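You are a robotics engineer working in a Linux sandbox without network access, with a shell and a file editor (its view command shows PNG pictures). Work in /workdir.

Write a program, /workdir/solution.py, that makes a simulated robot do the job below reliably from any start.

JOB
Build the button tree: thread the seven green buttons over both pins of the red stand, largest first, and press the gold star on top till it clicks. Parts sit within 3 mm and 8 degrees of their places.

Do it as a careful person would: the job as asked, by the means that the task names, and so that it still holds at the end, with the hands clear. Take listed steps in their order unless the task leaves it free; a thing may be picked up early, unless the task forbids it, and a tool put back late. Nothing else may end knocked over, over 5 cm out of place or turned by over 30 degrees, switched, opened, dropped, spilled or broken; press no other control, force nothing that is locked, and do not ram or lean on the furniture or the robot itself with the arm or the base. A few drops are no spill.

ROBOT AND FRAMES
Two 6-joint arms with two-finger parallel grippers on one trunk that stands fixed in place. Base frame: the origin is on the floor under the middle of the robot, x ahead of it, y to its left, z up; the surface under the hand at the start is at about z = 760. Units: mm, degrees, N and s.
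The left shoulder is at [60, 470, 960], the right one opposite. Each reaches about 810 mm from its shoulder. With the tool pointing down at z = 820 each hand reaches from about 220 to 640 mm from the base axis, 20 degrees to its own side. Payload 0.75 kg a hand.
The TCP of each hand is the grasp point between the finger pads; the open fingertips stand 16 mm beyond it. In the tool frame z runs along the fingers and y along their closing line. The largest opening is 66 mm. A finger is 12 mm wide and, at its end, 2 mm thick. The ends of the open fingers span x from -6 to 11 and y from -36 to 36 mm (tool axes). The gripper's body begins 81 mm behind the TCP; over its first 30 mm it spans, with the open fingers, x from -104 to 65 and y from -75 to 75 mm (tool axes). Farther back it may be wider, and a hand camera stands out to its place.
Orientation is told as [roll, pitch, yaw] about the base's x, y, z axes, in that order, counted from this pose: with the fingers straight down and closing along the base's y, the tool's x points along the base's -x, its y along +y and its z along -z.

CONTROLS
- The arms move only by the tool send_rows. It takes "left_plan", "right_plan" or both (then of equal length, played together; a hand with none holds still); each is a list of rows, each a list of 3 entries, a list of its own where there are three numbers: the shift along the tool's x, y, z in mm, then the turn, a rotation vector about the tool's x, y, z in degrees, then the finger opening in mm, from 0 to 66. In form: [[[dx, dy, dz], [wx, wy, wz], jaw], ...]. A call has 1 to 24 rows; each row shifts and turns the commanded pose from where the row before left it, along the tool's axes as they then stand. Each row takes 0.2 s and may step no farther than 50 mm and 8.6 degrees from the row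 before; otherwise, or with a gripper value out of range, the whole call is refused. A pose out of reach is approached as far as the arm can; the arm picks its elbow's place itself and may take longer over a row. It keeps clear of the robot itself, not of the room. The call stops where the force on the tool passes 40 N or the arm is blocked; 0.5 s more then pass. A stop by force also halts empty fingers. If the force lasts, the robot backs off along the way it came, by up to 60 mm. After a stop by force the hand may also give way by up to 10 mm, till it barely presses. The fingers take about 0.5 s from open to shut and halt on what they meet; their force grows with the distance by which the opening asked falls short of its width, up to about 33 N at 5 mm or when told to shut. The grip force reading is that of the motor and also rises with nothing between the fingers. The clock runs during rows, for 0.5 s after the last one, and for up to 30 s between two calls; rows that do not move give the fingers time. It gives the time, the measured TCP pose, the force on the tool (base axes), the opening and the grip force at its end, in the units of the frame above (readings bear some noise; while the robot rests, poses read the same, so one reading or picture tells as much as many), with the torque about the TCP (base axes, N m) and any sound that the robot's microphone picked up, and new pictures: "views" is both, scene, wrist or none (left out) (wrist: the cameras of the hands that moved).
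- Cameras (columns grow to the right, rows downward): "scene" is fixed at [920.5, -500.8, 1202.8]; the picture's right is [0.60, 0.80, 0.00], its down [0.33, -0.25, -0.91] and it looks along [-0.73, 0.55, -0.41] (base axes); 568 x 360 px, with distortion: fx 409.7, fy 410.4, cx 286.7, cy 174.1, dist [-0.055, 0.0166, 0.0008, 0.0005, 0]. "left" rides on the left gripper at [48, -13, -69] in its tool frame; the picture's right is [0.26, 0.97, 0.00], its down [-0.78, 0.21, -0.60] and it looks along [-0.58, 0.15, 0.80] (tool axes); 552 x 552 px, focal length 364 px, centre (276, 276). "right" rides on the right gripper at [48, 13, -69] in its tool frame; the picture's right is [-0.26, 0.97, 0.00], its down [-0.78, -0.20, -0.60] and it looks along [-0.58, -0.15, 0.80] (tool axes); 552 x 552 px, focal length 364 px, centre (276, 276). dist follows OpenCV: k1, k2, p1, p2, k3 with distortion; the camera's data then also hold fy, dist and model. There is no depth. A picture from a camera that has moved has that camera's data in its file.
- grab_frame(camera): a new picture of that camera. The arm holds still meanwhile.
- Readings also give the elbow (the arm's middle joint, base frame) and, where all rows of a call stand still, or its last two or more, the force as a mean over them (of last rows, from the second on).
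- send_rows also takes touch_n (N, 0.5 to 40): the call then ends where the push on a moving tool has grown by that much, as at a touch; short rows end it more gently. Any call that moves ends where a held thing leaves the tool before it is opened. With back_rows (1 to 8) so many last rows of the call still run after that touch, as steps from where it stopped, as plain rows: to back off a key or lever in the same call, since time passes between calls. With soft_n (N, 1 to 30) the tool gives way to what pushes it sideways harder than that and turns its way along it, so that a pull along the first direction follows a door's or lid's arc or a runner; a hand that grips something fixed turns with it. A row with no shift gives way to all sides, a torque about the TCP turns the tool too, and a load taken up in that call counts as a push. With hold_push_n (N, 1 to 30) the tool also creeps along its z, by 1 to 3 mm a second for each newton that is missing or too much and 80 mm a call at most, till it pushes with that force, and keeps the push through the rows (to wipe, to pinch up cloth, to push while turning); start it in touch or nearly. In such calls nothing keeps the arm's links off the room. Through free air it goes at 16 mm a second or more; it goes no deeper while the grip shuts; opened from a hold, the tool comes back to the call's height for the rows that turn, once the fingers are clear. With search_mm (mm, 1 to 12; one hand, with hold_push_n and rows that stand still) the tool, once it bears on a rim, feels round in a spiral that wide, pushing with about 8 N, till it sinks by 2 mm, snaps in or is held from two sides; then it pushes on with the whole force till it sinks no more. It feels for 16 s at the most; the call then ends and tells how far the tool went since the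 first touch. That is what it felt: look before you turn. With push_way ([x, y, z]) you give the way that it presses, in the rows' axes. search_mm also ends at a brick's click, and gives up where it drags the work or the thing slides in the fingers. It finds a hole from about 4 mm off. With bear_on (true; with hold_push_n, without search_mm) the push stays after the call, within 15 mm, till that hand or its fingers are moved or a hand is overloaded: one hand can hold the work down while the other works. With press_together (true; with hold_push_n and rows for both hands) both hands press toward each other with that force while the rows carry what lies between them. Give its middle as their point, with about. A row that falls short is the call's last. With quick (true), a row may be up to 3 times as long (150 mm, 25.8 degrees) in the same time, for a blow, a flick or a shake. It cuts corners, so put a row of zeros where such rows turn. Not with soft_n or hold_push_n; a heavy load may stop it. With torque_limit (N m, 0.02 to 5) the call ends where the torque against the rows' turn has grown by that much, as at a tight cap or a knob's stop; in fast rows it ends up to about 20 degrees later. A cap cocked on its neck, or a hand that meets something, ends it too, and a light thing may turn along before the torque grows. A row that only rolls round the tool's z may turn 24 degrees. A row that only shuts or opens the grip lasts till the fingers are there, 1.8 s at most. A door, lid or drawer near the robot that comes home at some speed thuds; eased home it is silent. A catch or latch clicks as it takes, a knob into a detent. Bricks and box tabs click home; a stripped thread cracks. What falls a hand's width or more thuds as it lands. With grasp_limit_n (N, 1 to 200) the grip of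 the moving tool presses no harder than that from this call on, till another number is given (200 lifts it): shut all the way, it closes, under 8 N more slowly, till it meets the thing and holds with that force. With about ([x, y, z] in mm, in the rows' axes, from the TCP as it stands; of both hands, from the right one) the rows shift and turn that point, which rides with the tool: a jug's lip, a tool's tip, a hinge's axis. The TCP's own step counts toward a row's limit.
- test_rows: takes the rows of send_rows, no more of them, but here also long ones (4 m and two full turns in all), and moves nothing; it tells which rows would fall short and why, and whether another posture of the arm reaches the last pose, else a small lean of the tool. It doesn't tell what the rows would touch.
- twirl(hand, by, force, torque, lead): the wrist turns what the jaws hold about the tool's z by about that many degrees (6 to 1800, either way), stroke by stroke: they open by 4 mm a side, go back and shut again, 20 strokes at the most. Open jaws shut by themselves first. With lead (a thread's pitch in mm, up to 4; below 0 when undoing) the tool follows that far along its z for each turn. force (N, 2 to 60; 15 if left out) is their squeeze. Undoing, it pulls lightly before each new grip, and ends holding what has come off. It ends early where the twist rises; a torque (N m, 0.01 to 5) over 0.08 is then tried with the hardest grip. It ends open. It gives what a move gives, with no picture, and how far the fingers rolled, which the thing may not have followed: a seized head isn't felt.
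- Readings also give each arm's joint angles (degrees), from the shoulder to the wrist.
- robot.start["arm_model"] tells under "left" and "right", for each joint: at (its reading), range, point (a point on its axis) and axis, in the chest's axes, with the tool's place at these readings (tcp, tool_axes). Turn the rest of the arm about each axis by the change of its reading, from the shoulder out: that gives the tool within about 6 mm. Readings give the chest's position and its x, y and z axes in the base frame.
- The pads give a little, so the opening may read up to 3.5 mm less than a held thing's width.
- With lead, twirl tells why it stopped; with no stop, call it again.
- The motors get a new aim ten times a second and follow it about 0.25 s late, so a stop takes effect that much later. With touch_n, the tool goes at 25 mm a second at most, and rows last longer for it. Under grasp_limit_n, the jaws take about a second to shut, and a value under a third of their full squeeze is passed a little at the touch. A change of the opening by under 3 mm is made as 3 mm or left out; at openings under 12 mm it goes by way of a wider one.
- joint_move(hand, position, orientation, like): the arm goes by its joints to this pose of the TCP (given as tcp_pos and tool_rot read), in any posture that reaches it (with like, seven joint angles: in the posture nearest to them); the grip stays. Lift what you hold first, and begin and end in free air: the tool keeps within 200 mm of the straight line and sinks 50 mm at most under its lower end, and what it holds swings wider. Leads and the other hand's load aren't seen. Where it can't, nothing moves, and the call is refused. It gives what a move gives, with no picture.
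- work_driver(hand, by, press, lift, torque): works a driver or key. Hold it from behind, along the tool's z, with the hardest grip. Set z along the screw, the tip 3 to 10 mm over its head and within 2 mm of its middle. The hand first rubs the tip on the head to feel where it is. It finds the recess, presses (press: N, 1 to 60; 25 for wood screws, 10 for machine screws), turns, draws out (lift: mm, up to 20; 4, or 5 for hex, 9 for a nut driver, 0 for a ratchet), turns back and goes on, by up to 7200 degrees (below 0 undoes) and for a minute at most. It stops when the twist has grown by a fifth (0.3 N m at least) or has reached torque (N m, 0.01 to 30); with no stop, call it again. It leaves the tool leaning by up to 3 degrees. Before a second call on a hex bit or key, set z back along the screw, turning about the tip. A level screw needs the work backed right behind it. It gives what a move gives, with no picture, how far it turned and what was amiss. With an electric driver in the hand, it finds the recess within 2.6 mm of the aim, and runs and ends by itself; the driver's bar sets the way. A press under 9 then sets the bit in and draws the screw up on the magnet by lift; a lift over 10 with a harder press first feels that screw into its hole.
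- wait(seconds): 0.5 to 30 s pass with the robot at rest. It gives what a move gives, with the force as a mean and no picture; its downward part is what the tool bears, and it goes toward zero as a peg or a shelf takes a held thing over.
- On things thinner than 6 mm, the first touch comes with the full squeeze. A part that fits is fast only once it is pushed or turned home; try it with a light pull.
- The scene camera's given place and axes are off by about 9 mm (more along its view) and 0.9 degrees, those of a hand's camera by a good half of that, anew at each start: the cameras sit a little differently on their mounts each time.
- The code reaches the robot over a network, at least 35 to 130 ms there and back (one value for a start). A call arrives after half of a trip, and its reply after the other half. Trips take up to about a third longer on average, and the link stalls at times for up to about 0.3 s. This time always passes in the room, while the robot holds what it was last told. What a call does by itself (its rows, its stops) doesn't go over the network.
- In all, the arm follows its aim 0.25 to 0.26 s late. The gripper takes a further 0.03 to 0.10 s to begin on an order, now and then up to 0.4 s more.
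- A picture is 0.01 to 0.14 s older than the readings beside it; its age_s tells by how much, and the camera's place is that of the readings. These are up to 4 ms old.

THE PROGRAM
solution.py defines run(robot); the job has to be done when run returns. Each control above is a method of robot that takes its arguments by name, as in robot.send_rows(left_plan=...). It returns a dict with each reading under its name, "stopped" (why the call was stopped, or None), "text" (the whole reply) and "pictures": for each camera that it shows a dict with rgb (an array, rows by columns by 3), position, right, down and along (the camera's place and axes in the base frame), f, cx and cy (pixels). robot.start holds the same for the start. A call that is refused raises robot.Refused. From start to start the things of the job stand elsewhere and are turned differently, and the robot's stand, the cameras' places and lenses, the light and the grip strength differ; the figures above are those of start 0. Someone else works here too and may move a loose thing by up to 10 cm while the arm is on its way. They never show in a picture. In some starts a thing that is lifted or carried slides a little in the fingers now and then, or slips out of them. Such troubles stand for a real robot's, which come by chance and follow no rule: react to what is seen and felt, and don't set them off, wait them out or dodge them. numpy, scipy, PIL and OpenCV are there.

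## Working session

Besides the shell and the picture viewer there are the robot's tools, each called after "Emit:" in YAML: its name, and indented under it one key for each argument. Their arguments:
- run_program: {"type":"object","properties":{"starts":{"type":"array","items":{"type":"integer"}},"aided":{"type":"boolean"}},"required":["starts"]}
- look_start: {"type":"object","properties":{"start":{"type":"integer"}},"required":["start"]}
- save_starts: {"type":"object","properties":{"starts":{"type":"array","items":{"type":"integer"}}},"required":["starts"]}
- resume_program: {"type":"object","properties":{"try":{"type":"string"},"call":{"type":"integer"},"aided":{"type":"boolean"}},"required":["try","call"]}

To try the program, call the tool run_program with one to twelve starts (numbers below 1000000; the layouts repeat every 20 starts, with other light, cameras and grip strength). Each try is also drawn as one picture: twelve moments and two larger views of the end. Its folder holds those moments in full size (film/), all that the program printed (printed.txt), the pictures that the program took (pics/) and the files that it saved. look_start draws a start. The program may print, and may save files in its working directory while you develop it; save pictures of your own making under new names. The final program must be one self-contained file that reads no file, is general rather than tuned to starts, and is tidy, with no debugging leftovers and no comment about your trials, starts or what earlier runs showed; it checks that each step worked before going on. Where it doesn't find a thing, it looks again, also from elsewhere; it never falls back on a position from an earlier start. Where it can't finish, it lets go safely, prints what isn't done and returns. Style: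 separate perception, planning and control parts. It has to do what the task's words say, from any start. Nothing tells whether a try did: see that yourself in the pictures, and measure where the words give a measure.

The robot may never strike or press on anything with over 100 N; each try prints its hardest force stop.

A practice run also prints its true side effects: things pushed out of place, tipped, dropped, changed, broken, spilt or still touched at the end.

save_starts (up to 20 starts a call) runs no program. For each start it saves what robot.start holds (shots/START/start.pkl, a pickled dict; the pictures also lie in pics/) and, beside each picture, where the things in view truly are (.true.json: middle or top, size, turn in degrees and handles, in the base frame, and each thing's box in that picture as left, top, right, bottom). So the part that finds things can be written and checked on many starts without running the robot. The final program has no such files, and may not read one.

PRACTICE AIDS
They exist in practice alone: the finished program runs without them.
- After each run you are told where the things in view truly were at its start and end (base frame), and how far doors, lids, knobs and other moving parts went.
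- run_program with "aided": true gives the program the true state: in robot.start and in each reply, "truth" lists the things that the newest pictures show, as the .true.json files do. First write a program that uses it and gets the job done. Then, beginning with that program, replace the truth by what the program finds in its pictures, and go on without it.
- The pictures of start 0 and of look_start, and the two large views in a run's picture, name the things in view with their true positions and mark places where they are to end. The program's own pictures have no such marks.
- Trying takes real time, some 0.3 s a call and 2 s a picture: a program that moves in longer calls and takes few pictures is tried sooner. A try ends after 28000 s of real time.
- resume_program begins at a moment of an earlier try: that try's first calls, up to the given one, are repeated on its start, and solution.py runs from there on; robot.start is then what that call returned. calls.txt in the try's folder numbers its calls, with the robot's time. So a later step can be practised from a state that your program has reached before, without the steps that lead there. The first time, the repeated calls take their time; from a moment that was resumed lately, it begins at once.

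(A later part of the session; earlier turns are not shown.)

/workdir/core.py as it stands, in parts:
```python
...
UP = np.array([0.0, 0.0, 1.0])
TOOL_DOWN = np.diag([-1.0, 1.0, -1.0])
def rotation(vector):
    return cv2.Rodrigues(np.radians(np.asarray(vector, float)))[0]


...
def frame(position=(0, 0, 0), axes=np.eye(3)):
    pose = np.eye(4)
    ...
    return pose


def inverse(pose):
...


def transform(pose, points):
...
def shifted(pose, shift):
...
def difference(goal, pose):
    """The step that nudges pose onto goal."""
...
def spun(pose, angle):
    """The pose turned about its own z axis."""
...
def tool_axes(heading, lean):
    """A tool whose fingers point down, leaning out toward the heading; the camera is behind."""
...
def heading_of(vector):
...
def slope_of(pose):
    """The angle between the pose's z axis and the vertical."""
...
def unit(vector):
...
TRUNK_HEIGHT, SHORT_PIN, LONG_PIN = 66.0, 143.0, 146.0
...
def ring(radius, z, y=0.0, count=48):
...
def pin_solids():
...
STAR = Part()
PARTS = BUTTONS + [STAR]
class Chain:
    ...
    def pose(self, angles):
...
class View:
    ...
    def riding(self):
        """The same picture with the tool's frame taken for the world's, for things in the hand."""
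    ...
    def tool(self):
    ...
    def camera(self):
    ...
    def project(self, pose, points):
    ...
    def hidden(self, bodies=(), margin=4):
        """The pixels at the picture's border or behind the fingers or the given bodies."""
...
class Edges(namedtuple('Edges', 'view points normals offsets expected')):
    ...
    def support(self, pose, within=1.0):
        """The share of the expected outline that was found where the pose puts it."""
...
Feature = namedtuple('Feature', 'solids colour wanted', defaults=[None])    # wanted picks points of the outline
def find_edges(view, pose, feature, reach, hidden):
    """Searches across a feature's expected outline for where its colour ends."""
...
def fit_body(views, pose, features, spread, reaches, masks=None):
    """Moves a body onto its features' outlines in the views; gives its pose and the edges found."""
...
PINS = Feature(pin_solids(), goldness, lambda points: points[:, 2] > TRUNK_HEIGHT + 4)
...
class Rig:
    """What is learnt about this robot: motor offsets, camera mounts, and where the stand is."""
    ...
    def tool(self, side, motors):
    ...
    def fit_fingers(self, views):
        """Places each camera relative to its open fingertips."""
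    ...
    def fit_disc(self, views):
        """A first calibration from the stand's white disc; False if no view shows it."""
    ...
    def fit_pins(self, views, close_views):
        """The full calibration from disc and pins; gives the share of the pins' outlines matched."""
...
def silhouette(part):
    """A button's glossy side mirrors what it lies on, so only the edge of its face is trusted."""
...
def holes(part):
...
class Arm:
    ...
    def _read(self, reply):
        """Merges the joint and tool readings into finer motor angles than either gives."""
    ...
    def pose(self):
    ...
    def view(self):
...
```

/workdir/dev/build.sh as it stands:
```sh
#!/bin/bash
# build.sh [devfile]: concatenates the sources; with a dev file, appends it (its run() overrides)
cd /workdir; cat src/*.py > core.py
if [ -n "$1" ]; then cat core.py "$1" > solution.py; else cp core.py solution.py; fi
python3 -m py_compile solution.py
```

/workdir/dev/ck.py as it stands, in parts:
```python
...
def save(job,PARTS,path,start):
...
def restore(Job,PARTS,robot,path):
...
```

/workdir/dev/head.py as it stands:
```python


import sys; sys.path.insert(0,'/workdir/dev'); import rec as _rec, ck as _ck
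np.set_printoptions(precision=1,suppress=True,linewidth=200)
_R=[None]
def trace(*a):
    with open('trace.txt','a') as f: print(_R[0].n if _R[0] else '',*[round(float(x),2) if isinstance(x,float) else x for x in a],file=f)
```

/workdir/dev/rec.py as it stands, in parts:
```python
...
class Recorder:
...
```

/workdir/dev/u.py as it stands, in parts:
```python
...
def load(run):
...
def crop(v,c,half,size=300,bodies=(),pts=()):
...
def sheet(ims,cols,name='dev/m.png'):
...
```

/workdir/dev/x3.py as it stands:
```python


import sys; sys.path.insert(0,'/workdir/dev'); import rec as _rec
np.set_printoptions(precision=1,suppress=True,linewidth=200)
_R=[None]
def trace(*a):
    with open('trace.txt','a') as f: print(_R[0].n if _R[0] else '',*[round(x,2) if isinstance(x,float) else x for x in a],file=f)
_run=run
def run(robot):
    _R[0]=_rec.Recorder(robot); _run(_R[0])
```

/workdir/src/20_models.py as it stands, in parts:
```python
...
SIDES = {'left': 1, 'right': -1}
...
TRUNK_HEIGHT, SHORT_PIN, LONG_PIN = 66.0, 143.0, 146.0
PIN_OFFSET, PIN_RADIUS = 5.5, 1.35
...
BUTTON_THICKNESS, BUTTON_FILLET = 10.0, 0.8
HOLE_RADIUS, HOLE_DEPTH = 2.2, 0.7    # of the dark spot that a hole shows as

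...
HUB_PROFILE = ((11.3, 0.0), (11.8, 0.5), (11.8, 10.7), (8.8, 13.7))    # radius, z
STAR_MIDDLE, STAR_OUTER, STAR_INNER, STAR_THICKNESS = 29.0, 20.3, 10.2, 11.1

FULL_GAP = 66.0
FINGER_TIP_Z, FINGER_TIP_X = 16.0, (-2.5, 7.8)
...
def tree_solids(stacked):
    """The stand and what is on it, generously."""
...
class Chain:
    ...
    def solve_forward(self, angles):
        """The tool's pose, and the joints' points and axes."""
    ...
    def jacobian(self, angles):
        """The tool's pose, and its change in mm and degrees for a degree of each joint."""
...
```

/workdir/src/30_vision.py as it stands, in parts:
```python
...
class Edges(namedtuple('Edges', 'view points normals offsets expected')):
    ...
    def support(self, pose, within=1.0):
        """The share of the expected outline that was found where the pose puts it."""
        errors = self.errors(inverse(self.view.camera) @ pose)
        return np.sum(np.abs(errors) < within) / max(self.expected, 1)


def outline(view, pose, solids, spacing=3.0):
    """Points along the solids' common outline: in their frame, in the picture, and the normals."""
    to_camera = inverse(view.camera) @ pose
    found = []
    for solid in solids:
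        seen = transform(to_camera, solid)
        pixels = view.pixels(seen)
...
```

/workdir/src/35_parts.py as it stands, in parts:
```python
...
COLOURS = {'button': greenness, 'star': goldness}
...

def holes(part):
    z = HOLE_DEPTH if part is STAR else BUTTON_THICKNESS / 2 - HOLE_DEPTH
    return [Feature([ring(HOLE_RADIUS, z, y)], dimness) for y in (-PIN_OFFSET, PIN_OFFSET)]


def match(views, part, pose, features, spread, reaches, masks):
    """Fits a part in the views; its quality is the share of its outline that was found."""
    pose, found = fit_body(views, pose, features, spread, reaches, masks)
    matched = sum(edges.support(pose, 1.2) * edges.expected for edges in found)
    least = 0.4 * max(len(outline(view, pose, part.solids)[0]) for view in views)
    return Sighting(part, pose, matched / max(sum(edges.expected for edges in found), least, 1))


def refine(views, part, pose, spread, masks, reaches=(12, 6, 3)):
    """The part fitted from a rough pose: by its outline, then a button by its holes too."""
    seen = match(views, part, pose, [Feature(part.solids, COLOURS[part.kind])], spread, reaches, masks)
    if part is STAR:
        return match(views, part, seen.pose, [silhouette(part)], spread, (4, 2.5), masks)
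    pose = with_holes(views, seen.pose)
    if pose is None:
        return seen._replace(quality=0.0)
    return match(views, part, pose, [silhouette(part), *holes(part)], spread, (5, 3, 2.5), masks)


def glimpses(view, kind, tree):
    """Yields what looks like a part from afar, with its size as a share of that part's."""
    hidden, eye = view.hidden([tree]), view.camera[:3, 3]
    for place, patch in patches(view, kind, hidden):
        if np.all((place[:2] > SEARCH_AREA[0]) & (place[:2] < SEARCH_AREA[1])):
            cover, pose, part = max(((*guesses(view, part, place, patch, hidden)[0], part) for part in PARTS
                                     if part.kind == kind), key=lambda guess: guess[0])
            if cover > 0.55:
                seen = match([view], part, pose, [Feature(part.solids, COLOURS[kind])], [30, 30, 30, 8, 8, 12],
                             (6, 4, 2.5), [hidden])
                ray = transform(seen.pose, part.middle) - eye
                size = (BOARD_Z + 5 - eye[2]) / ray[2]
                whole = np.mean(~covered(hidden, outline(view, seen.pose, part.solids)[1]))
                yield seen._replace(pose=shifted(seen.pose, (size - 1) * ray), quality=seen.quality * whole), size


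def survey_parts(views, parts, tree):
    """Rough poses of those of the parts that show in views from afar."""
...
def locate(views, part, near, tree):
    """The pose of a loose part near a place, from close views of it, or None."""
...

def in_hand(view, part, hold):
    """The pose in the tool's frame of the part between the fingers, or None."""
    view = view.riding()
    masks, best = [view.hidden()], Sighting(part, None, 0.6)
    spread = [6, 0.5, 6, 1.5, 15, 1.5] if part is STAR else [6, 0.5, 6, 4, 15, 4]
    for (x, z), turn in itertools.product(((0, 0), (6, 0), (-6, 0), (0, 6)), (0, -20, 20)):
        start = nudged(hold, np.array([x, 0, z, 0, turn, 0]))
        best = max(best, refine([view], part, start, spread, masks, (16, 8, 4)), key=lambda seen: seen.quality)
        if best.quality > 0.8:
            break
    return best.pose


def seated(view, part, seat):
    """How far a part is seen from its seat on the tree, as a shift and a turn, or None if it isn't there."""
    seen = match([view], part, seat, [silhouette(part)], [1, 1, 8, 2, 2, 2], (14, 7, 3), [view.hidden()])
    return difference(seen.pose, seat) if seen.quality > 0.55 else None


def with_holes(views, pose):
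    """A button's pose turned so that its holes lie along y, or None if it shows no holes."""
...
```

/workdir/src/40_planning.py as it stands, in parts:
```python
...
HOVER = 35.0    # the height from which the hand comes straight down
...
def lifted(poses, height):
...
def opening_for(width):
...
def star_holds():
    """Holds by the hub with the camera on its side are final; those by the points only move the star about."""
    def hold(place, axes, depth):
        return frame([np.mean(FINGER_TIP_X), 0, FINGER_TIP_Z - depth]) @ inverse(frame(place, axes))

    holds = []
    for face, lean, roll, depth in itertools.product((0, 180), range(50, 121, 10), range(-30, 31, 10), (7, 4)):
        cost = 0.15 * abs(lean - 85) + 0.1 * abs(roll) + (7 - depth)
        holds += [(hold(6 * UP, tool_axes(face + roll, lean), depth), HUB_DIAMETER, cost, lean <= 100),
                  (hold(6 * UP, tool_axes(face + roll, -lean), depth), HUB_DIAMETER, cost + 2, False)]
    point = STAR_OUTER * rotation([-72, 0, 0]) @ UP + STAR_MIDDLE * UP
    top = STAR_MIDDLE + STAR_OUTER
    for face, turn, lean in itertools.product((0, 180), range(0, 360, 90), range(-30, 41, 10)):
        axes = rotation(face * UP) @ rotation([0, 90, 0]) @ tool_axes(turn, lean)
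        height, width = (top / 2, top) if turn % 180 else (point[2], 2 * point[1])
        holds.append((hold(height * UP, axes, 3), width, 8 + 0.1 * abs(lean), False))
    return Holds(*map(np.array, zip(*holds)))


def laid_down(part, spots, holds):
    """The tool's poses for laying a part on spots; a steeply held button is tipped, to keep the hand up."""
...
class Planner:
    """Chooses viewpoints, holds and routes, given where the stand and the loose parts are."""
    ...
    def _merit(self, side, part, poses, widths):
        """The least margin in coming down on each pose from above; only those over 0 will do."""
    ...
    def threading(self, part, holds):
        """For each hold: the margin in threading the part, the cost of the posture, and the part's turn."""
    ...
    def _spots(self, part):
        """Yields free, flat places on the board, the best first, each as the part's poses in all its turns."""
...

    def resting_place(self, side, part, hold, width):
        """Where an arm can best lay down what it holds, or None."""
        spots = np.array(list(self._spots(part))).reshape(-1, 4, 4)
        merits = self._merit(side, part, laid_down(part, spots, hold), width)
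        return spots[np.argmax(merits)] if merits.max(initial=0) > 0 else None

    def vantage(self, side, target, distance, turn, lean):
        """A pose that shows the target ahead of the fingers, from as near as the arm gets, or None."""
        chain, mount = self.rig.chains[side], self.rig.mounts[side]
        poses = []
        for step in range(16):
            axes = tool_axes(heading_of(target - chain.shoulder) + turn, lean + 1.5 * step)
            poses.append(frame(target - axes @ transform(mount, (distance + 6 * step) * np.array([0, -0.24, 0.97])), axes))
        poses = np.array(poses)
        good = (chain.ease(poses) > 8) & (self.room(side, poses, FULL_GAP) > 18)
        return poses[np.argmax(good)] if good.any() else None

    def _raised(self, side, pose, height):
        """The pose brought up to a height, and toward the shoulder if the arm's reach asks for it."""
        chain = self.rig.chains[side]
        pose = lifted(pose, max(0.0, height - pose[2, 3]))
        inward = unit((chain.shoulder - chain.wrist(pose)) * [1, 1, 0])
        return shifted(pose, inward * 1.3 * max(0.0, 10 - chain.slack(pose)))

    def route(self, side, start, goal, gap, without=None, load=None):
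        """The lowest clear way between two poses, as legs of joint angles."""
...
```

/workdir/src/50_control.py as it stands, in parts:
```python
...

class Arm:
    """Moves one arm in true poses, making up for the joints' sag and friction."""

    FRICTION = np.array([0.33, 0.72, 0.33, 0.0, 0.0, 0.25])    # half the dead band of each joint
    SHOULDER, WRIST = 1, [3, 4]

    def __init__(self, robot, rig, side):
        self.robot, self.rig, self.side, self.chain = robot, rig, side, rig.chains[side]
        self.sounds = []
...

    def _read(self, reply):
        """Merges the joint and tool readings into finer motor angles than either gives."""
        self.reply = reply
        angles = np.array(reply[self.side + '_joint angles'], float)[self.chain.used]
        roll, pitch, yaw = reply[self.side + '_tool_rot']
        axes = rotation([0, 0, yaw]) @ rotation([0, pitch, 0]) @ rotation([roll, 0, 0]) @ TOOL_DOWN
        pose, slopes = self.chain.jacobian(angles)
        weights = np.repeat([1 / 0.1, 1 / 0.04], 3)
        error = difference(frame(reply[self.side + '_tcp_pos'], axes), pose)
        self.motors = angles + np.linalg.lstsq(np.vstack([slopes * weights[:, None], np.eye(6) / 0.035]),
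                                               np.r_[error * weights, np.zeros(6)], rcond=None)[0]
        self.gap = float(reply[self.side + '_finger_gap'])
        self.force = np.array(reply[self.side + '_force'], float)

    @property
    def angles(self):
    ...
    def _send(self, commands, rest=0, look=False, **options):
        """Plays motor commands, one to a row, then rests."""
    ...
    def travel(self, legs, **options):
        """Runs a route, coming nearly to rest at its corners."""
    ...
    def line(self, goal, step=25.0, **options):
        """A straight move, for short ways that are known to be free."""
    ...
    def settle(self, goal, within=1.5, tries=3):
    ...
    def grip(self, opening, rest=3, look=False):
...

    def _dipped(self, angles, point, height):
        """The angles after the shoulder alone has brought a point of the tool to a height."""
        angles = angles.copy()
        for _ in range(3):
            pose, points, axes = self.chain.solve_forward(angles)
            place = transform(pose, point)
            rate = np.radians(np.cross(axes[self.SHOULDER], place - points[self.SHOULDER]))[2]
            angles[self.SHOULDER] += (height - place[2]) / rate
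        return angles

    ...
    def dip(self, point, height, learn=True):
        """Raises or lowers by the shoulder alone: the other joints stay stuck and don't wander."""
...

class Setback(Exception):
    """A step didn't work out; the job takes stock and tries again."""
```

```bash
cd /workdir && cat runs/011_start1/trace.txt
```

```text
1 open [([465.0, -50.0, 932.0], 0, 87.0, [907.0, 957.0])]
2 seen 0.91 [ 2.1 -0.6  3.5 -1.1 -1.   2. ] [([465.0, -50.0, 932.0], 0, 87.0, [907.0, 957.0])]
2 ease 30.86
8 touch [ 1.  -0.2 40.2] [1.6 1.4 4.2]
9 5 [ 1.3 -0.4 39.4] [ 0.1 -0.1  0.1] [-2.3 -2.3  7.9] [([465.0, -50.0, 932.0], 0, 87.0, [907.0, 957.0])] []
10 10 [ 1.6  0.  39.1] [ 0.2 -0.1  0. ] [ 5.2  7.  16.3] [([465.0, -50.0, 932.0], 0, 87.0, [907.0, 957.0])] []
11 15 [ 0.9 -0.6 38.8] [ 0.1 -0.  -0. ] [-0.8  0.  16.3] [([464.0, -51.0, 932.0], 1, 87.0, [906.0, 957.0])] []
12 20 [ 0.9 -0.4 38. ] [ 0.2  0.1 -0. ] [ 2.6  2.4 22.1] [([464.0, -50.0, 931.0], 1, 87.0, [906.0, 956.0])] ['heard: snap']
13 25 [ 1.2 -0.4 37.9] [ 0.3  0.  -0.1] [ 3.7  5.2 27.3] [([464.0, -50.0, 931.0], 0, 87.0, [906.0, 956.0])] []
14 30 [ 1.  -0.6 37.8] [ 0.2  0.1 -0.1] [-1.  -1.5 29.2] [([464.0, -51.0, 931.0], 0, 87.0, [906.0, 956.0])] []
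16 end [([464.0, -50.0, 931.0], 0, 87.0, [906.0, 956.0])]
```

```bash
cd /workdir && dev/build.sh && cat > dev/t17.py <<'E'
from u import *
print([(n,l) for n,(a,k,r) in enumerate(rec.load('runs/009_start1')) for l in r['text'].split('\n') if 'heard' in l])
rig,log=pickle.load(open('dev/log.pkl','rb')); ims=[]
for k,(n,name,(v,part,hold),r) in enumerate([l for l in log if l[0] in (35,53,68,88,120,154,199)]):
    top=TRUNK_HEIGHT+10*k
    F=Feature(pin_solids(),goldness,lambda p:p[:,2]>top+2)
    mask=v.hidden([(v.tool@r,part.solids)])
    pose,(e,)=fit_body([v],rig.stand,[F],[1,1,.7,.01,.01,1],(10,5,3),[mask])
    print(n,e.expected,len(e.points),round(e.support(pose),2),difference(pose,rig.stand))
    ims.append(crop(v,np.array([276,140]),140,320,pts=[v.project(pose,e.points)]))
sheet(ims,4)
E
python3 dev/t17.py
```

```text
[]
35 73 73 0.89 [ 0.07  0.06 -0.   -0.   -0.    0.59]
53 94 65 0.61 [-1.25  0.33 -0.   -0.   -0.   -0.29]
68 124 112 0.85 [-0.48  0.9   0.16 -0.   -0.   -0.13]
88 89 73 0.74 [-0.32  0.33  0.43 -0.   -0.    0.38]
120 80 73 0.88 [-0.55  0.08  0.62 -0.   -0.    0.76]
154 70 68 0.8 [-0.59 -0.35  0.32 -0.   -0.    0.85]
199 48 44 0.85 [-0.33 -0.51  0.38  0.   -0.    0.97]
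```

View /workdir/dev/m.png

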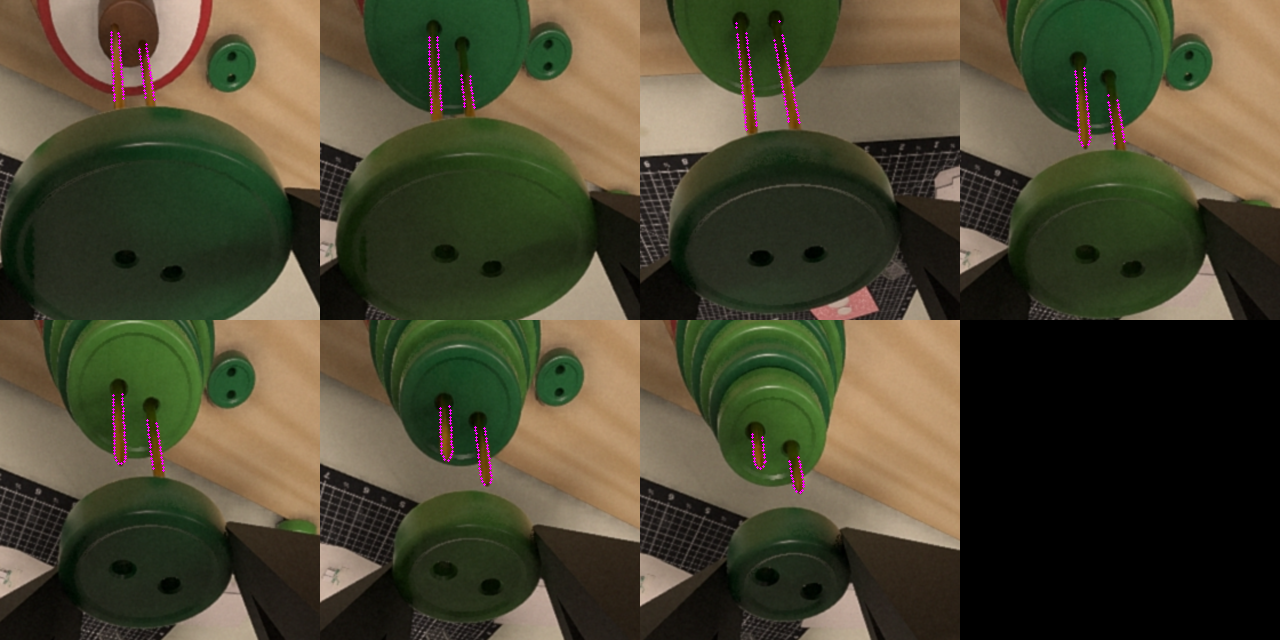

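```bash
cd /workdir && cat > dev/t18.py <<'E'
from u import *
import ck
class R: start=None
L=rec.load('runs/010_start1'); job=ck.restore(Job,PARTS,R,'runs/010_start1/ck_225.pkl'); a=job.main; hold=pickle.load(open('runs/010_start1/hold.pkl','rb')); ims=[]
for n in (8,10,15,17):
    a._read(L[n][2]); v=a.view().riding(); t=[t for t in L[n][2]['truth'] if 'star' in t['name']][0]; print(n,t['centre'],t['yaw'],t['tilt'])
    for F in ([silhouette(STAR)],[silhouette(STAR)]+holes(STAR),[silhouette(STAR)]+[Feature([ring(1.9,0.5,y)],dimness) for y in (-5.5,5.5)]):
      for sp in ([6,.5,6,1.5,15,1.5],[6,1,6,6,15,6]):
        P,E=fit_body([v],hold,F,sp,(6,4,2.5,2.5)); W=a.pose@P
        print('   ',[round(e.support(P,1.2),2) for e in E],difference(P,hold),transform(W,25*UP),round(heading_of(W[:3,1]),1),round(slope_of(W),1))
    ims.append(crop(v,v.project(P,[[0,0,20]])[0],100,600,[(P,STAR.solids)]+[(P,h.solids) for h in F[1:]]))
sheet(ims[:2],2); print(job.rig.stand[:3,3],heading_of(job.rig.stand[:3,1]))
E
python3 dev/t18.py
```

```text
8 [457.0, -343.0, 815.0] 47.0 98
    [np.float64(0.86)] [ 0.32  0.48  0.34  1.69 -2.14  1.56] [ 452.74 -348.71  814.43] -133.5 97.5
    [np.float64(0.86)] [ 0.32  0.57  0.22  1.93 -1.87  1.77] [ 452.76 -348.71  814.43] -133.6 97.8
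    [np.float64(0.85), np.float64(0.64), np.float64(0.69)] [ 0.29  0.15  1.28  1.85 -3.97  1.06] [ 452.56 -348.64  814.31] -132.8 95.6
    [np.float64(0.85), np.float64(0.64), np.float64(0.69)] [ 0.26  0.18  1.32  2.35 -3.91  1.29] [ 452.56 -348.66  814.23] -132.9 95.7
    [np.float64(0.85), np.float64(0.75), np.float64(0.83)] [ 0.3   0.29  0.78  1.72 -2.95  1.26] [ 452.66 -348.69  814.34] -133.1 96.6
    [np.float64(0.86), np.float64(0.83), np.float64(0.75)] [ 0.28  0.28  0.83  2.03 -2.95  1.36] [ 452.65 -348.71  814.29] -133.1 96.7
10 [461.0, -45.0, 964.0] 91.0 0
    [np.float64(0.78)] [ 0.08  0.22 -0.62 -0.63  0.94  0.15] [459.38 -50.57 964.34] -86.6 2.9
    [np.float64(0.81)] [ 0.12  0.26 -0.67 -0.79  0.89  0.17] [459.31 -50.54 964.31] -86.5 2.8
    [np.float64(0.82), np.float64(0.5), np.float64(0.38)] [-0.12 -0.44  1.26  0.34 -2.16 -0.57] [459.91 -50.87 964.21] -87.5 1.7
    [np.float64(0.81), np.float64(0.5), np.float64(0.38)] [-0.14 -0.46  1.3   0.7  -2.09 -0.51] [459.98 -50.89 964.23] -87.8 1.7
    [np.float64(0.82), np.float64(0.67), np.float64(0.42)] [-0.08 -0.27  0.92  0.19 -1.61 -0.36] [459.8  -50.8  964.24] -87.3 1.4
    [np.float64(0.82), np.float64(0.5), np.float64(0.42)] [-0.07 -0.29  0.88  0.03 -1.56 -0.44] [459.78 -50.79 964.24] -87.2 1.5
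15 [465.0, -50.0, 945.0] 87.0 2
    [np.float64(0.8)] [ 0.05  0.02 -0.06 -0.34 -0.15 -0.15] [463.   -54.86 945.67] -90.4 0.3
    [np.float64(0.8)] [ 0.06  0.03 -0.14 -0.5  -0.05 -0.18] [462.97 -54.84 945.66] -90.2 0.2
    [np.float64(0.82), np.float64(0.64), np.float64(0.46)] [-0.14 -0.55  1.66  0.97 -2.93 -0.67] [463.49 -55.15 945.55] -91.6 3.2
    [np.float64(0.82), np.float64(0.57), np.float64(0.46)] [-0.16 -0.6   1.72  0.97 -3.   -0.74] [463.52 -55.17 945.56] -91.6 3.3
    [np.float64(0.79), np.float64(0.67), np.float64(0.67)] [-0.1  -0.38  1.16  0.62 -2.03 -0.49] [463.39 -55.08 945.61] -91.3 2.2
    [np.float64(0.8), np.float64(0.58), np.float64(0.67)] [-0.11 -0.41  1.21  0.59 -2.11 -0.5 ] [463.4  -55.1  945.61] -91.3 2.3
17 [464.0, -50.0, 932.0] 87.0 2
    [np.float64(0.52)] [-0.55 -0.01 -0.21 -1.38  0.94 -0.3 ] [462.81 -55.46 933.51] -89.3 1.8
    [np.float64(0.54)] [-0.6  -0.05 -0.24 -2.01  0.98 -0.51] [462.8  -55.44 933.56] -88.6 1.9
    [np.float64(0.54), np.float64(0.33), np.float64(0.36)] [-0.28  0.21 -0.78 -0.56  1.63  0.16] [462.51 -55.37 933.32] -90.2 2.2
    [np.float64(0.53), np.float64(0.36), np.float64(0.36)] [-0.08  0.3  -1.08 -1.23  1.81  0.09] [462.27 -55.26 933.17] -89.5 2.3
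    [np.float64(0.54), np.float64(0.08), np.float64(0.42)] [-0.39  0.05 -0.37 -0.51  1.1  -0.04] [462.69 -55.45 933.37] -90.2 1.8
    [np.float64(0.53), np.float64(0.42), np.float64(0.36)] [-1.25 -1.07  2.02 -3.6  -2.54 -2.63] [463.55 -55.77 933.83] -86.7 3.8
[463.3  -55.63 768.33] 89.18241724032308
```

```bash
cd /workdir && python3 - <<'E'
def sub(f,a,b,n=1):
    s=open(f).read(); assert s.count(a)>=1,(f,a); open(f,'w').write(s.replace(a,b))
def cut(f,a,b,new):
    s=open(f).read(); i=s.index(a); j=s.index(b,i) if b else len(s); open(f,'w').write(s[:i]+new+s[j:])
f='src/20_models.py'
sub(f,"HOLE_RADIUS, HOLE_DEPTH = 2.2, 0.7    # of the dark spot that a hole shows as","HOLE_RADIUS, HOLE_DEPTH = 2.2, 0.7    # of the dark spot that a hole shows as")
sub(f,"STAR_MIDDLE, STAR_OUTER, STAR_INNER, STAR_THICKNESS = 29.0, 20.3, 10.2, 11.1","""STAR_MIDDLE, STAR_OUTER, STAR_INNER, STAR_THICKNESS = 29.0, 20.3, 10.2, 11.1
STAR_SHOULDERS = 37.0                 # the level upper edges of its side points
HUB_HOLE_RADIUS, HUB_HOLE_DEPTH = 1.9, 0.5""")
f='src/35_parts.py'
cut(f,"def holes(part)","def match",'''def holes(part):
    radius, z = (HUB_HOLE_RADIUS, HUB_HOLE_DEPTH) if part is STAR else (HOLE_RADIUS, BUTTON_THICKNESS / 2 - HOLE_DEPTH)
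    return [Feature([ring(radius, z, y)], dimness) for y in (-PIN_OFFSET, PIN_OFFSET)]


def shows_holes(view, part, pose):
    return unit(transform(inverse(pose), view.camera[:3, 3]))[2] * (-1 if part is STAR else 1) > 0.25


''')
cut(f,"def refine(","def glimpses",'''def refine(views, part, pose, spread, masks, reaches=(12, 6, 3)):
    """The part fitted from a rough pose: by its outline, then by its holes too."""
    seen = match(views, part, pose, [Feature(part.solids, COLOURS[part.kind])], spread, reaches, masks)
    if part is STAR:
        extra = holes(part) if all(shows_holes(view, part, seen.pose) for view in views) else []
        return match(views, part, seen.pose, [silhouette(part), *extra], spread, (4, 2.5), masks)
    pose = with_holes(views, seen.pose)
    if pose is None:
        return seen._replace(quality=0.0)
    return match(views, part, pose, [silhouette(part), *holes(part)], spread, (5, 3, 2.5), masks)


''')
sub(f,"def in_hand(view, part, hold):",'''def unmoved(view, part, hold):
    """Whether a held part's holes still show just where its hold puts them."""
    view = view.riding()
    found = [find_edges(view, hold, hole, 3, view.hidden()) for hole in holes(part)]
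    return shows_holes(view, part, hold) and min(edges.support(hold) for edges in found) > 0.6


def in_hand(view, part, hold):''')
sub(f,"def seated(view, part, seat):",'''def sight_pins(view, stand, stacked, load):
    """The stand's pose trimmed to its pins as they show past the load, or None if they don't."""
    bare = PINS._replace(wanted=lambda points: points[:, 2] > TRUNK_HEIGHT + BUTTON_THICKNESS * stacked + 2)
    for reaches in ((8, 4, 3), (20, 10, 5, 3)):
        pose, (edges,) = fit_body([view], stand, [bare], [1, 1, 0.5, 0.01, 0.01, 0.5], reaches, [view.hidden([load])])
        if edges.expected > 10 and edges.support(pose) > 0.5:
            return pose
    return None


def seated(view, part, seat):''')
f='src/40_planning.py'
sub(f,"hold(6 * UP,","hold(7.5 * UP,")
cut(f,"    def resting_place","    def vantage",'''    def resting_place(self, side, part, hold, width):
        """Where an arm can best let go of what it holds, as low over the board as the fingers allow, or None."""
        spots = np.array(list(self._spots(part))).reshape(-1, 4, 4)
        for height in (1, 5, 10, 20):
            merits = self._merit(side, part, laid_down(part, lifted(spots, height), hold), width)
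            if merits.max(initial=0) > 0:
                return lifted(spots[np.argmax(merits)], height)
        return None

    def over_pins(self, part, hold, height):
        """The tool's pose that has the part in line with the pins, its underside so high over their top."""
        turn = self.threading(part, hold[None])[2][0]
        return spun(lifted(self.rig.stand, LONG_PIN + height - part.underside), turn) @ inverse(hold)

    def pressing(self, point):
        """The most upright pose that puts a point of the tool between the seated star's shoulders."""
        seat = self.seat(STAR)
        poses = np.array([frame(transform(seat, (STAR_SHOULDERS + 2) * UP), tool_axes(heading_of(seat[:3, 0]), lean))
                          @ frame(-point) for lean in range(10, 51, 5)])
        ease = self.rig.chains[self.main].ease(lifted(poses, HOVER))
        return poses[np.argmax(np.minimum(ease, 10))]

''')
f='src/50_control.py'
cut(f,"class Arm:","    def _read",'''class Setback(Exception):
    """A step didn't work out; the job takes stock and tries again."""


class Arm:
    """Moves one arm in true poses, making up for the joints' sag and friction."""

    FRICTION = np.array([0.33, 0.72, 0.33, 0.0, 0.0, 0.25])      # half the dead band of each joint
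    COMPLIANCE = np.array([0.23, 0.23, 0.23, 1.0, 0.9, 2.0])    # degrees that a joint gives for 1 N m
    SHOULDER = 1

    def __init__(self, robot, rig, side):
        self.robot, self.rig, self.side, self.chain = robot, rig, side, rig.chains[side]
        self.sounds = []
        self._read(robot.start)
        self.command = self.motors.copy()
        self.sag, self.way = np.zeros(6), np.zeros(6)
        self.jaw = self.gap

''')
sub(f,"""        self.force = np.array(reply[self.side + '_force'], float)
""","""        self.force = np.array(reply[self.side + '_force'], float)
        self.sounds += [line for line in reply['text'].splitlines() if line.startswith('heard')]
""")
cut(f,"    def _dipped",None,'''    def dip(self, point, height):
        """Lowers a point of the tool by the shoulder alone: the other joints stay stuck and don't wander."""
        joint = self.SHOULDER
        pose, points, axes = self.chain.solve_forward(self.angles)
        place = transform(pose, point)
        change = (height - place[2]) / np.radians(np.cross(axes[joint], place - points[joint]))[2]
        self.way[joint] = np.sign(change)
        command = self.command.copy()
        command[joint] = self.motors[joint] + change + self.sag[joint] + self.way[joint] * self.FRICTION[joint]
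        self._send(np.linspace(self.command, command, int(abs(change) / 0.4) + 2)[1:], rest=1)

    def press(self, forces):
        """Bears straight down with one force after another till a click is heard; tells whether it was."""
        base, self.sounds = self.command, []
        torques = -np.degrees(self.chain.jacobian(self.angles)[1][2]) / 1000
        for force in forces:
            self._send(np.linspace(self.command, base + self.COMPLIANCE * torques * force, 3)[1:], rest=1)
            trace('  press', force, self.pose[:3, 3], self.force, self.sounds)
            if self.clicked():
                break
        self._send(np.linspace(self.command, base, 4)[1:], rest=1)
        return self.clicked()

    def clicked(self):
        return any(word in sound for sound in self.sounds for word in ('click', 'snap'))


''')
E
cat > src/60_job.py <<'E'
# ------------------------------------------------------------------- the job

Held = namedtuple('Held', 'arm part hold width')


class Job:
    """Takes the parts to the tree one by one, checking each step and starting over after a setback."""

    SURVEY = ((260, 350), (410, 350), (400, 120), (260, 110))    # x, and y toward the arm's own side
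    ATTEMPTS, DIPS = 12, 14

    def __init__(self, robot):
        self.rig = Rig(robot.start)
        self.planner = Planner(self.rig)
        self.arms = {side: Arm(robot, self.rig, side) for side in SIDES}
        self.held = None
        self.clicked = False

    @property
    def main(self):
        return self.arms[self.planner.main]

    @property
    def tree(self):
        return self.rig.stand, tree_solids(len(self.planner.stacked))

    # Getting about

    def go(self, arm, goal, part=None, look=False):
        """Takes an arm to a pose by a clear route; gives the view from there if asked to."""
        if self.rig.stand is None:
            arm.line(goal, step=45, look=look)
        else:
            loaded = self.held and self.held.arm is arm
            load = transform(self.held.hold, np.vstack(self.held.part.solids)[::5]) if loaded else None
            arm.travel(self.planner.route(arm.side, arm.pose, goal, max(arm.gap, arm.jaw), part, load), look=look)
        return arm.view() if look else None

    def park(self, arm):
        home = frame([290, 430 * SIDES[arm.side], 1010], TOOL_DOWN)
        if np.linalg.norm(difference(home, arm.pose)) > 40:
            self.go(arm, home)

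    def use(self, side):
        """Gives an arm, with the other one out of its way."""
        for arm in self.arms.values():
            if arm.side != side:
                self.park(arm)
        return self.arms[side]

    # Looking

    def survey(self, shift=(0, 0), turn=0):
        views = []
        for side, way in SIDES.items():
            arm = self.use(side)
            arm.jaw = FULL_GAP
            for x, y in self.SURVEY:
                goal = frame([x + shift[0], way * (y + shift[1]), 1020], tool_axes(-way * (14 + turn), 0))
                if arm.chain.ease(goal) > 0:
                    views.append(self.go(arm, goal, look=True))
        return views

    def look_at(self, arm, target, viewpoints):
        arm.jaw = FULL_GAP
        goals = (self.planner.vantage(arm.side, target, *viewpoint) for viewpoint in viewpoints)
        return [self.go(arm, goal, look=True) for goal in goals if goal is not None]

    def calibrate(self):
        """Finds the stand and the parts, and learns both arms' errors from views of the stand."""
        rig, views = self.rig, self.survey()
        rig.fit_fingers(views)
        if not rig.fit_disc(views):
            views += self.survey((30, -60), 20)
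            if not rig.fit_disc(views):
                raise Setback('the stand was not found')
        self.planner.loose = survey_parts(views, PARTS, self.tree)
        self.planner.main = 'left' if rig.stand[1, 3] > 0 else 'right'
        close = []
        for side in sorted(SIDES, key=lambda side: side == self.planner.main):
            close += self.look_at(self.use(side), transform(rig.stand, 96 * UP),
                                  ((260, 0, 15), (230, -35, 25), (230, 35, 25)))
        rig.fit_disc(views + close)
        close += self.look_at(self.main, transform(rig.stand, 96 * UP), ((170, 25, 25), (170, -25, 25), (160, 0, 30)))
        for lean, back, up in ((65, 45, 15), (85, 35, 0)):
            goal = frame(rig.stand[:3, 3] + [-back, 0, LONG_PIN + up], tool_axes(0, lean))
            close.append(self.go(self.main, goal, look=True))
        rig.fit_disc(views + close)
        support = rig.fit_pins(views + close, close)
        trace('calibrated', support, rig.stand[:3, 3], heading_of(rig.stand[:3, 0]))
        if support < 0.6:
            raise Setback('the pins were not found')
        self.planner.loose = survey_parts(views, PARTS, self.tree)

    def search(self, part):
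        """Looks over the whole work surface, from new places each time, till the part shows."""
        for shift, turn in (((0, 0), 0), ((30, -70), 25), ((-30, 90), -20)):
            loose = [other for other in PARTS if other not in self.planner.stacked]
            found = survey_parts(self.survey(shift, turn), loose, self.tree)
            self.planner.loose.update(found)
            trace('search', part.width, [p.width for p in found])
            if part in found:
                return
        raise Setback(f'{part.name} was not found')

    def inspect(self, part):
        """Measures a loose part from close by, with the arm that is to take it; gives the plan for it."""
        if part not in self.planner.loose:
            self.search(part)
        looked = []
        while True:
            plan, middle = self.planner.plan(part), transform(self.planner.loose[part], part.middle)
            side = plan.side if plan else 'left' if middle[1] > 0 else 'right'
            if side in looked:
                if plan is None:
                    raise Setback(f'{part.name} lies where neither hand can take it')
                return plan
            for viewpoints in (((150, -25, 5), (140, 20, 12)), ((210, 50, 5), (210, -50, 5))):
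                pose = locate(self.look_at(self.use(side), middle, viewpoints), part, middle, self.tree)
                if pose is not None:
                    break
            else:
                del self.planner.loose[part]
                raise Setback(f'{part.name} is no longer where it was seen')
            self.planner.loose[part] = pose
            looked.append(side)

    def on_tree(self, part, view=None):
        """Whether the part sits on its seat, by the view at hand or by new ones."""
        seat = self.planner.seat(part)
        for viewpoint in ([None] if view else []) + [(150, 0, 20), (150, -30, 30), (150, 30, 30)]:
            for picture in self.look_at(self.use(self.planner.main), seat[:3, 3], [viewpoint]) if viewpoint else [view]:
                off = seated(picture, part, seat)
                trace('  seated', off)
                if off is not None and np.linalg.norm(off[:2]) < 4 and abs(off[2] - 1) < 5:
                    return True
        return False

    # Handling

    def pick(self, part, plan):
        arm, pose = self.use(plan.side), self.planner.loose[part]
        arm.jaw = float(opening_for(plan.width))
        view = self.go(arm, lifted(pose @ inverse(plan.hold), HOVER), part, look=True)
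        seen = refine([view], part, pose, [1.5, 1.5, 1.5, 0.5, 0.5, 0.5], [view.hidden([self.tree])], (8, 4, 3))
        trace('pick', part.width, plan.side, 'relay' if plan.spot is not None else 'direct', seen.quality, difference(seen.pose, pose))
        if seen.quality < 0.45 or np.linalg.norm(difference(seen.pose, pose)[:3]) > 4:
            raise Setback(f'{part.name} has moved')
        goal = shifted(pose, difference(seen.pose, pose)[:3]) @ inverse(plan.hold)
        arm.settle(lifted(goal, 15), within=2.0)
        arm.settle(goal, within=1.5)
        miss = difference(arm.pose, goal)
        arm.grip(0)
        trace('  grip', miss, arm.gap)
        if not -4.2 < arm.gap - plan.width < 1.2:
            arm.grip(opening_for(plan.width))
            arm.line(lifted(goal, HOVER))
            raise Setback(f'the fingers missed {part.name}')
        self.held = Held(arm, part, inverse(arm.pose) @ seen.pose, plan.width)
        del self.planner.loose[part]
        arm.line(lifted(arm.pose, HOVER), step=12, look=True)
        self.measure_hold()

    def measure_hold(self):
        """Measures the held part in the newest picture."""
        arm, part, hold, width = self.held
        if arm.gap < width - 6:
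            raise Setback(f'{part.name} slipped out of the fingers')
        hold = in_hand(arm.view(), part, hold)
        if hold is None:
            raise Setback(f'{part.name} sits askew in the fingers')
        trace('  hold', difference(hold, self.held.hold))
        self.held = self.held._replace(hold=hold)

    def check_hold(self):
        """Gives the hold, measured anew if the newest picture shows that the part has slid."""
        if not unmoved(self.held.arm.view(), self.held.part, self.held.hold):
            self.measure_hold()
        return self.held.hold

    def set_down(self, spot, checked=True):
        arm, part, hold, _ = self.held
        self.go(arm, lifted(laid_down(part, spot, hold), HOVER), part, look=checked)
        goal = laid_down(part, spot, self.check_hold() if checked else hold)
        arm.settle(lifted(goal, 12), within=3.0)
        arm.line(goal, step=6)
        arm.settle(goal, within=2.0, tries=1)
        self.release()
        self.planner.loose[part] = spot
        arm.line(lifted(goal, HOVER))

    def release(self):
        self.held.arm.grip(opening_for(self.held.width))
        self.held = None

    def depth_on_pins(self):
        """How far the held part's underside is below the top of the pins; 0 if it is beside them."""
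        arm, part, hold, _ = self.held
        place = transform(inverse(self.rig.stand) @ arm.pose @ hold, part.underside * UP)
        return LONG_PIN - place[2] if np.linalg.norm(place[:2]) < 5 else 0.0

    def catch_pins(self):
        """Lines the held part up over the pins and dips it, a little aside after each miss, till they enter."""
        arm, part, hold, _ = self.held
        self.go(arm, self.planner.over_pins(part, hold, 25), part, look=True)
        for attempt in range(self.DIPS):
            hold = self.check_hold()
            if self.planner.threading(part, hold[None])[0][0] < -5:
                raise Setback(f'{part.name} has turned too far in the fingers')
            stand = sight_pins(arm.view(), self.rig.stand, PARTS.index(part), (arm.pose @ hold, part.solids))
            trace('  pins', None if stand is None else difference(stand, self.rig.stand))
            self.rig.stand = self.rig.stand if stand is None else stand
            aside = 0.8 * np.sqrt(max(0, attempt - 1)) * rotation(137.5 * attempt * UP)[:, 0]
            goal = shifted(self.planner.over_pins(part, hold, 6), aside)
            arm.line(lifted(goal, 7))
            arm.settle(goal, within=1.0, tries=4)
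            before = difference(arm.pose @ hold, goal @ hold)
            arm.dip(transform(hold, part.underside * UP), self.rig.stand[2, 3] + LONG_PIN - 12)
            trace('  dip', attempt, before[:3], difference(arm.pose @ hold, self.planner.over_pins(part, hold, 0) @ hold), arm.force)
            if self.depth_on_pins() > 5:
                return
            arm.line(lifted(goal, 19), look=True)
        raise Setback(f'{part.name} did not go onto the pins')

    def thread(self):
        """Threads the held part, lets go of it on its seat and draws back."""
        self.catch_pins()
        arm, part, hold, _ = self.held
        if part is not STAR:
            level = self.planner.seat(part)[2, 3] + part.underside + 1
            arm.line(self.planner.over_pins(part, hold, level - self.rig.stand[2, 3] - LONG_PIN), step=8, learn=False)
            arm.dip(transform(hold, part.underside * UP), level)
            trace('  down', difference(arm.pose @ hold, self.planner.seat(part))[:3], arm.force)
        self.release()
        arm.line(arm.pose @ frame(-55 * UP), look=True)

    def recover(self):
        """Empties the hand safely: on the pins the part is let go, elsewhere it is laid on the board."""
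        if self.held:
            arm, part, hold, width = self.held
            if arm.gap < width - 6 or self.depth_on_pins() > 5:
                self.release()
                arm.line(arm.pose @ frame(-40 * UP))
                return
            arm.line(lifted(arm.pose, 15))
            spot = self.planner.resting_place(arm.side, part, hold, width)
            if spot is None:
                raise Setback(f'there is no place to lay {part.name} down')
            self.set_down(spot, checked=False)

    def place(self, part):
        """Gets a part onto the tree, by way of the board where one hold doesn't serve for it all."""
        for attempt in range(self.ATTEMPTS):
            try:
                self.recover()
                if attempt and part not in self.planner.loose and self.on_tree(part):
                    break
                plan = self.inspect(part)
                self.pick(part, plan)
                if plan.spot is not None:
                    self.set_down(plan.spot)
                    continue
                self.thread()
                if self.on_tree(part, self.main.view()):
                    break
            except Setback as setback:
                print(f'Trying again: {setback}.')
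                trace('SETBACK', setback)
        else:
            raise Setback(f'{part.name} could not be threaded')
        self.planner.stacked.append(part)

    def press_star(self):
        """Presses on the star's shoulders, a fingertip on each, till it clicks."""
        arm, corner = self.main, np.array([FINGER_TIP_X[1], 0, FINGER_TIP_Z])
        self.clicked = self.clicked or arm.clicked()
        goal = self.planner.pressing(corner)
        arm.jaw = 22.0
        self.go(arm, lifted(goal, 25))
        arm.settle(lifted(goal, 6), within=1.2)
        arm.line(lifted(goal, -1), step=3, learn=False)
        self.clicked = arm.press(range(6, 35, 4)) or self.clicked
        arm.line(lifted(goal, HOVER))

    def finish(self):
        self.recover()
        for arm in self.arms.values():
            arm.jaw = FULL_GAP
            self.park(arm)


def run(robot):
    job = Job(robot)
    try:
        job.calibrate()
        for part in PARTS:
            job.place(part)
        job.press_star()
        print('clicked', job.clicked, job.on_tree(STAR))
    except Setback as setback:
        print(f'Not done: {setback}.')
    job.finish()
E
cat dev/head.py - > dev/x3.py <<'E'
_run=run
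_place=Job.place
def _p(job,part):
    _ck.save(job,PARTS,'ck_%d.pkl'%_R[0].n,_R[0].start); return _place(job,part)
Job.place=_p
def run(robot):
    _R[0]=_rec.Recorder(robot); _run(_R[0])
E
dev/build.sh dev/x3.py; cat > dev/t19.py <<'E'
from u import *
rig,log=pickle.load(open('dev/log.pkl','rb')); last=None
for n,name,(v,part,hold),r in log:
    part=[p for p in PARTS if p.width==part.width][0]
    vr=v.riding(); print(n,part.width,unmoved(v,part,hold),[round(find_edges(vr,hold,h,3,vr.hidden()).support(hold),2) for h in holes(part)])
E
python3 dev/t19.py | sed 's/np.float64//g' | tr '\n' ';'
```

```text
34 58 False [(0.18), (0.25)];35 58 True [(0.88), (0.75)];51 52 False [(0.41), (0.5)];53 52 False [(0.78), (0.56)];66 46 True [(0.69), (0.75)];68 46 True [(0.88), (0.62)];86 40 False [(0.12), (0.11)];88 40 False [(0.5), (0.78)];105 35 False [(0.13), (0.12)];106 35 True [(0.64), (0.81)];119 35 False [(0.28), (0.31)];120 35 True [(0.67), (0.69)];138 30 False [(0.23), (0.36)];139 30 False [(0.85), (0.57)];153 30 False [(0.56), (0.38)];154 30 True [(0.72), (0.75)];169 25 False [(0.57), (0.38)];170 25 False [(0.77), (0.54)];183 25 False [(0.31), (0.18)];197 25 False [(0.12), (0.17)];199 25 True [(0.69), (0.67)];
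```

```bash
cd /workdir && python3 - <<'E'
def sub(f,a,b,n=1):
    s=open(f).read(); assert s.count(a)>=1,(f,a); open(f,'w').write(s.replace(a,b))
sub('src/35_parts.py',"""    return shows_holes(view, part, hold) and min(edges.support(hold) for edges in found) > 0.6
""","""    return shows_holes(view, part, hold) and all(edges.drift(hold) < 1.5 for edges in found)
""")
sub('src/30_vision.py',"""        return np.sum(np.abs(errors) < within) / max(self.expected, 1)
""",'''        return np.sum(np.abs(errors) < within) / max(self.expected, 1)

    def drift(self, pose):
        """How many pixels a round outline was found from where the pose puts it, whatever its size."""
        if len(self.points) < max(5, 0.7 * self.expected):
            return np.inf
        errors = self.errors(inverse(self.view.camera) @ pose)
        return np.linalg.norm(np.linalg.lstsq(np.c_[self.normals, np.ones(len(errors))], errors, rcond=None)[0][:2])
''')
E
dev/build.sh dev/x3.py; sed -i 's/\.support(hold)/.drift(hold)/' dev/t19.py; python3 dev/t19.py | sed 's/np.float64//g' | tr '\n' ';'
```

```text
34 58 False [(2.23), (2.14)];35 58 True [(0.14), (0.78)];51 52 False [(1.98), (1.52)];53 52 False [(1.07), (1.64)];66 46 True [(1.21), (1.13)];68 46 False [(0.39), (1.58)];86 40 False [(5.68), inf];88 40 True [(1.41), (0.92)];105 35 False [inf, inf];106 35 True [(0.77), (0.73)];119 35 False [(3.21), (3.25)];120 35 True [(0.44), (1.06)];138 30 False [(2.52), (2.75)];139 30 True [(0.47), (1.01)];153 30 False [(1.7), (1.74)];154 30 True [(1.07), (0.9)];169 25 False [(0.62), (1.65)];170 25 True [(0.71), (1.11)];183 25 False [(5.06), inf];197 25 False [(4.07), inf];199 25 True [(1.3), (1.24)];
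```

```bash
cd /workdir && sed -i 's/and all(edges.drift(hold) < 1.5 for edges in found)/and np.mean([edges.drift(hold) for edges in found]) < 1.6/' src/35_parts.py && dev/build.sh dev/x3.py && df -h /workdir | tail -1 && du -sh runs/009_start1
```

```text
/dev/vda        252G  3.2G   78G   4% /
124M	runs/009_start1
```

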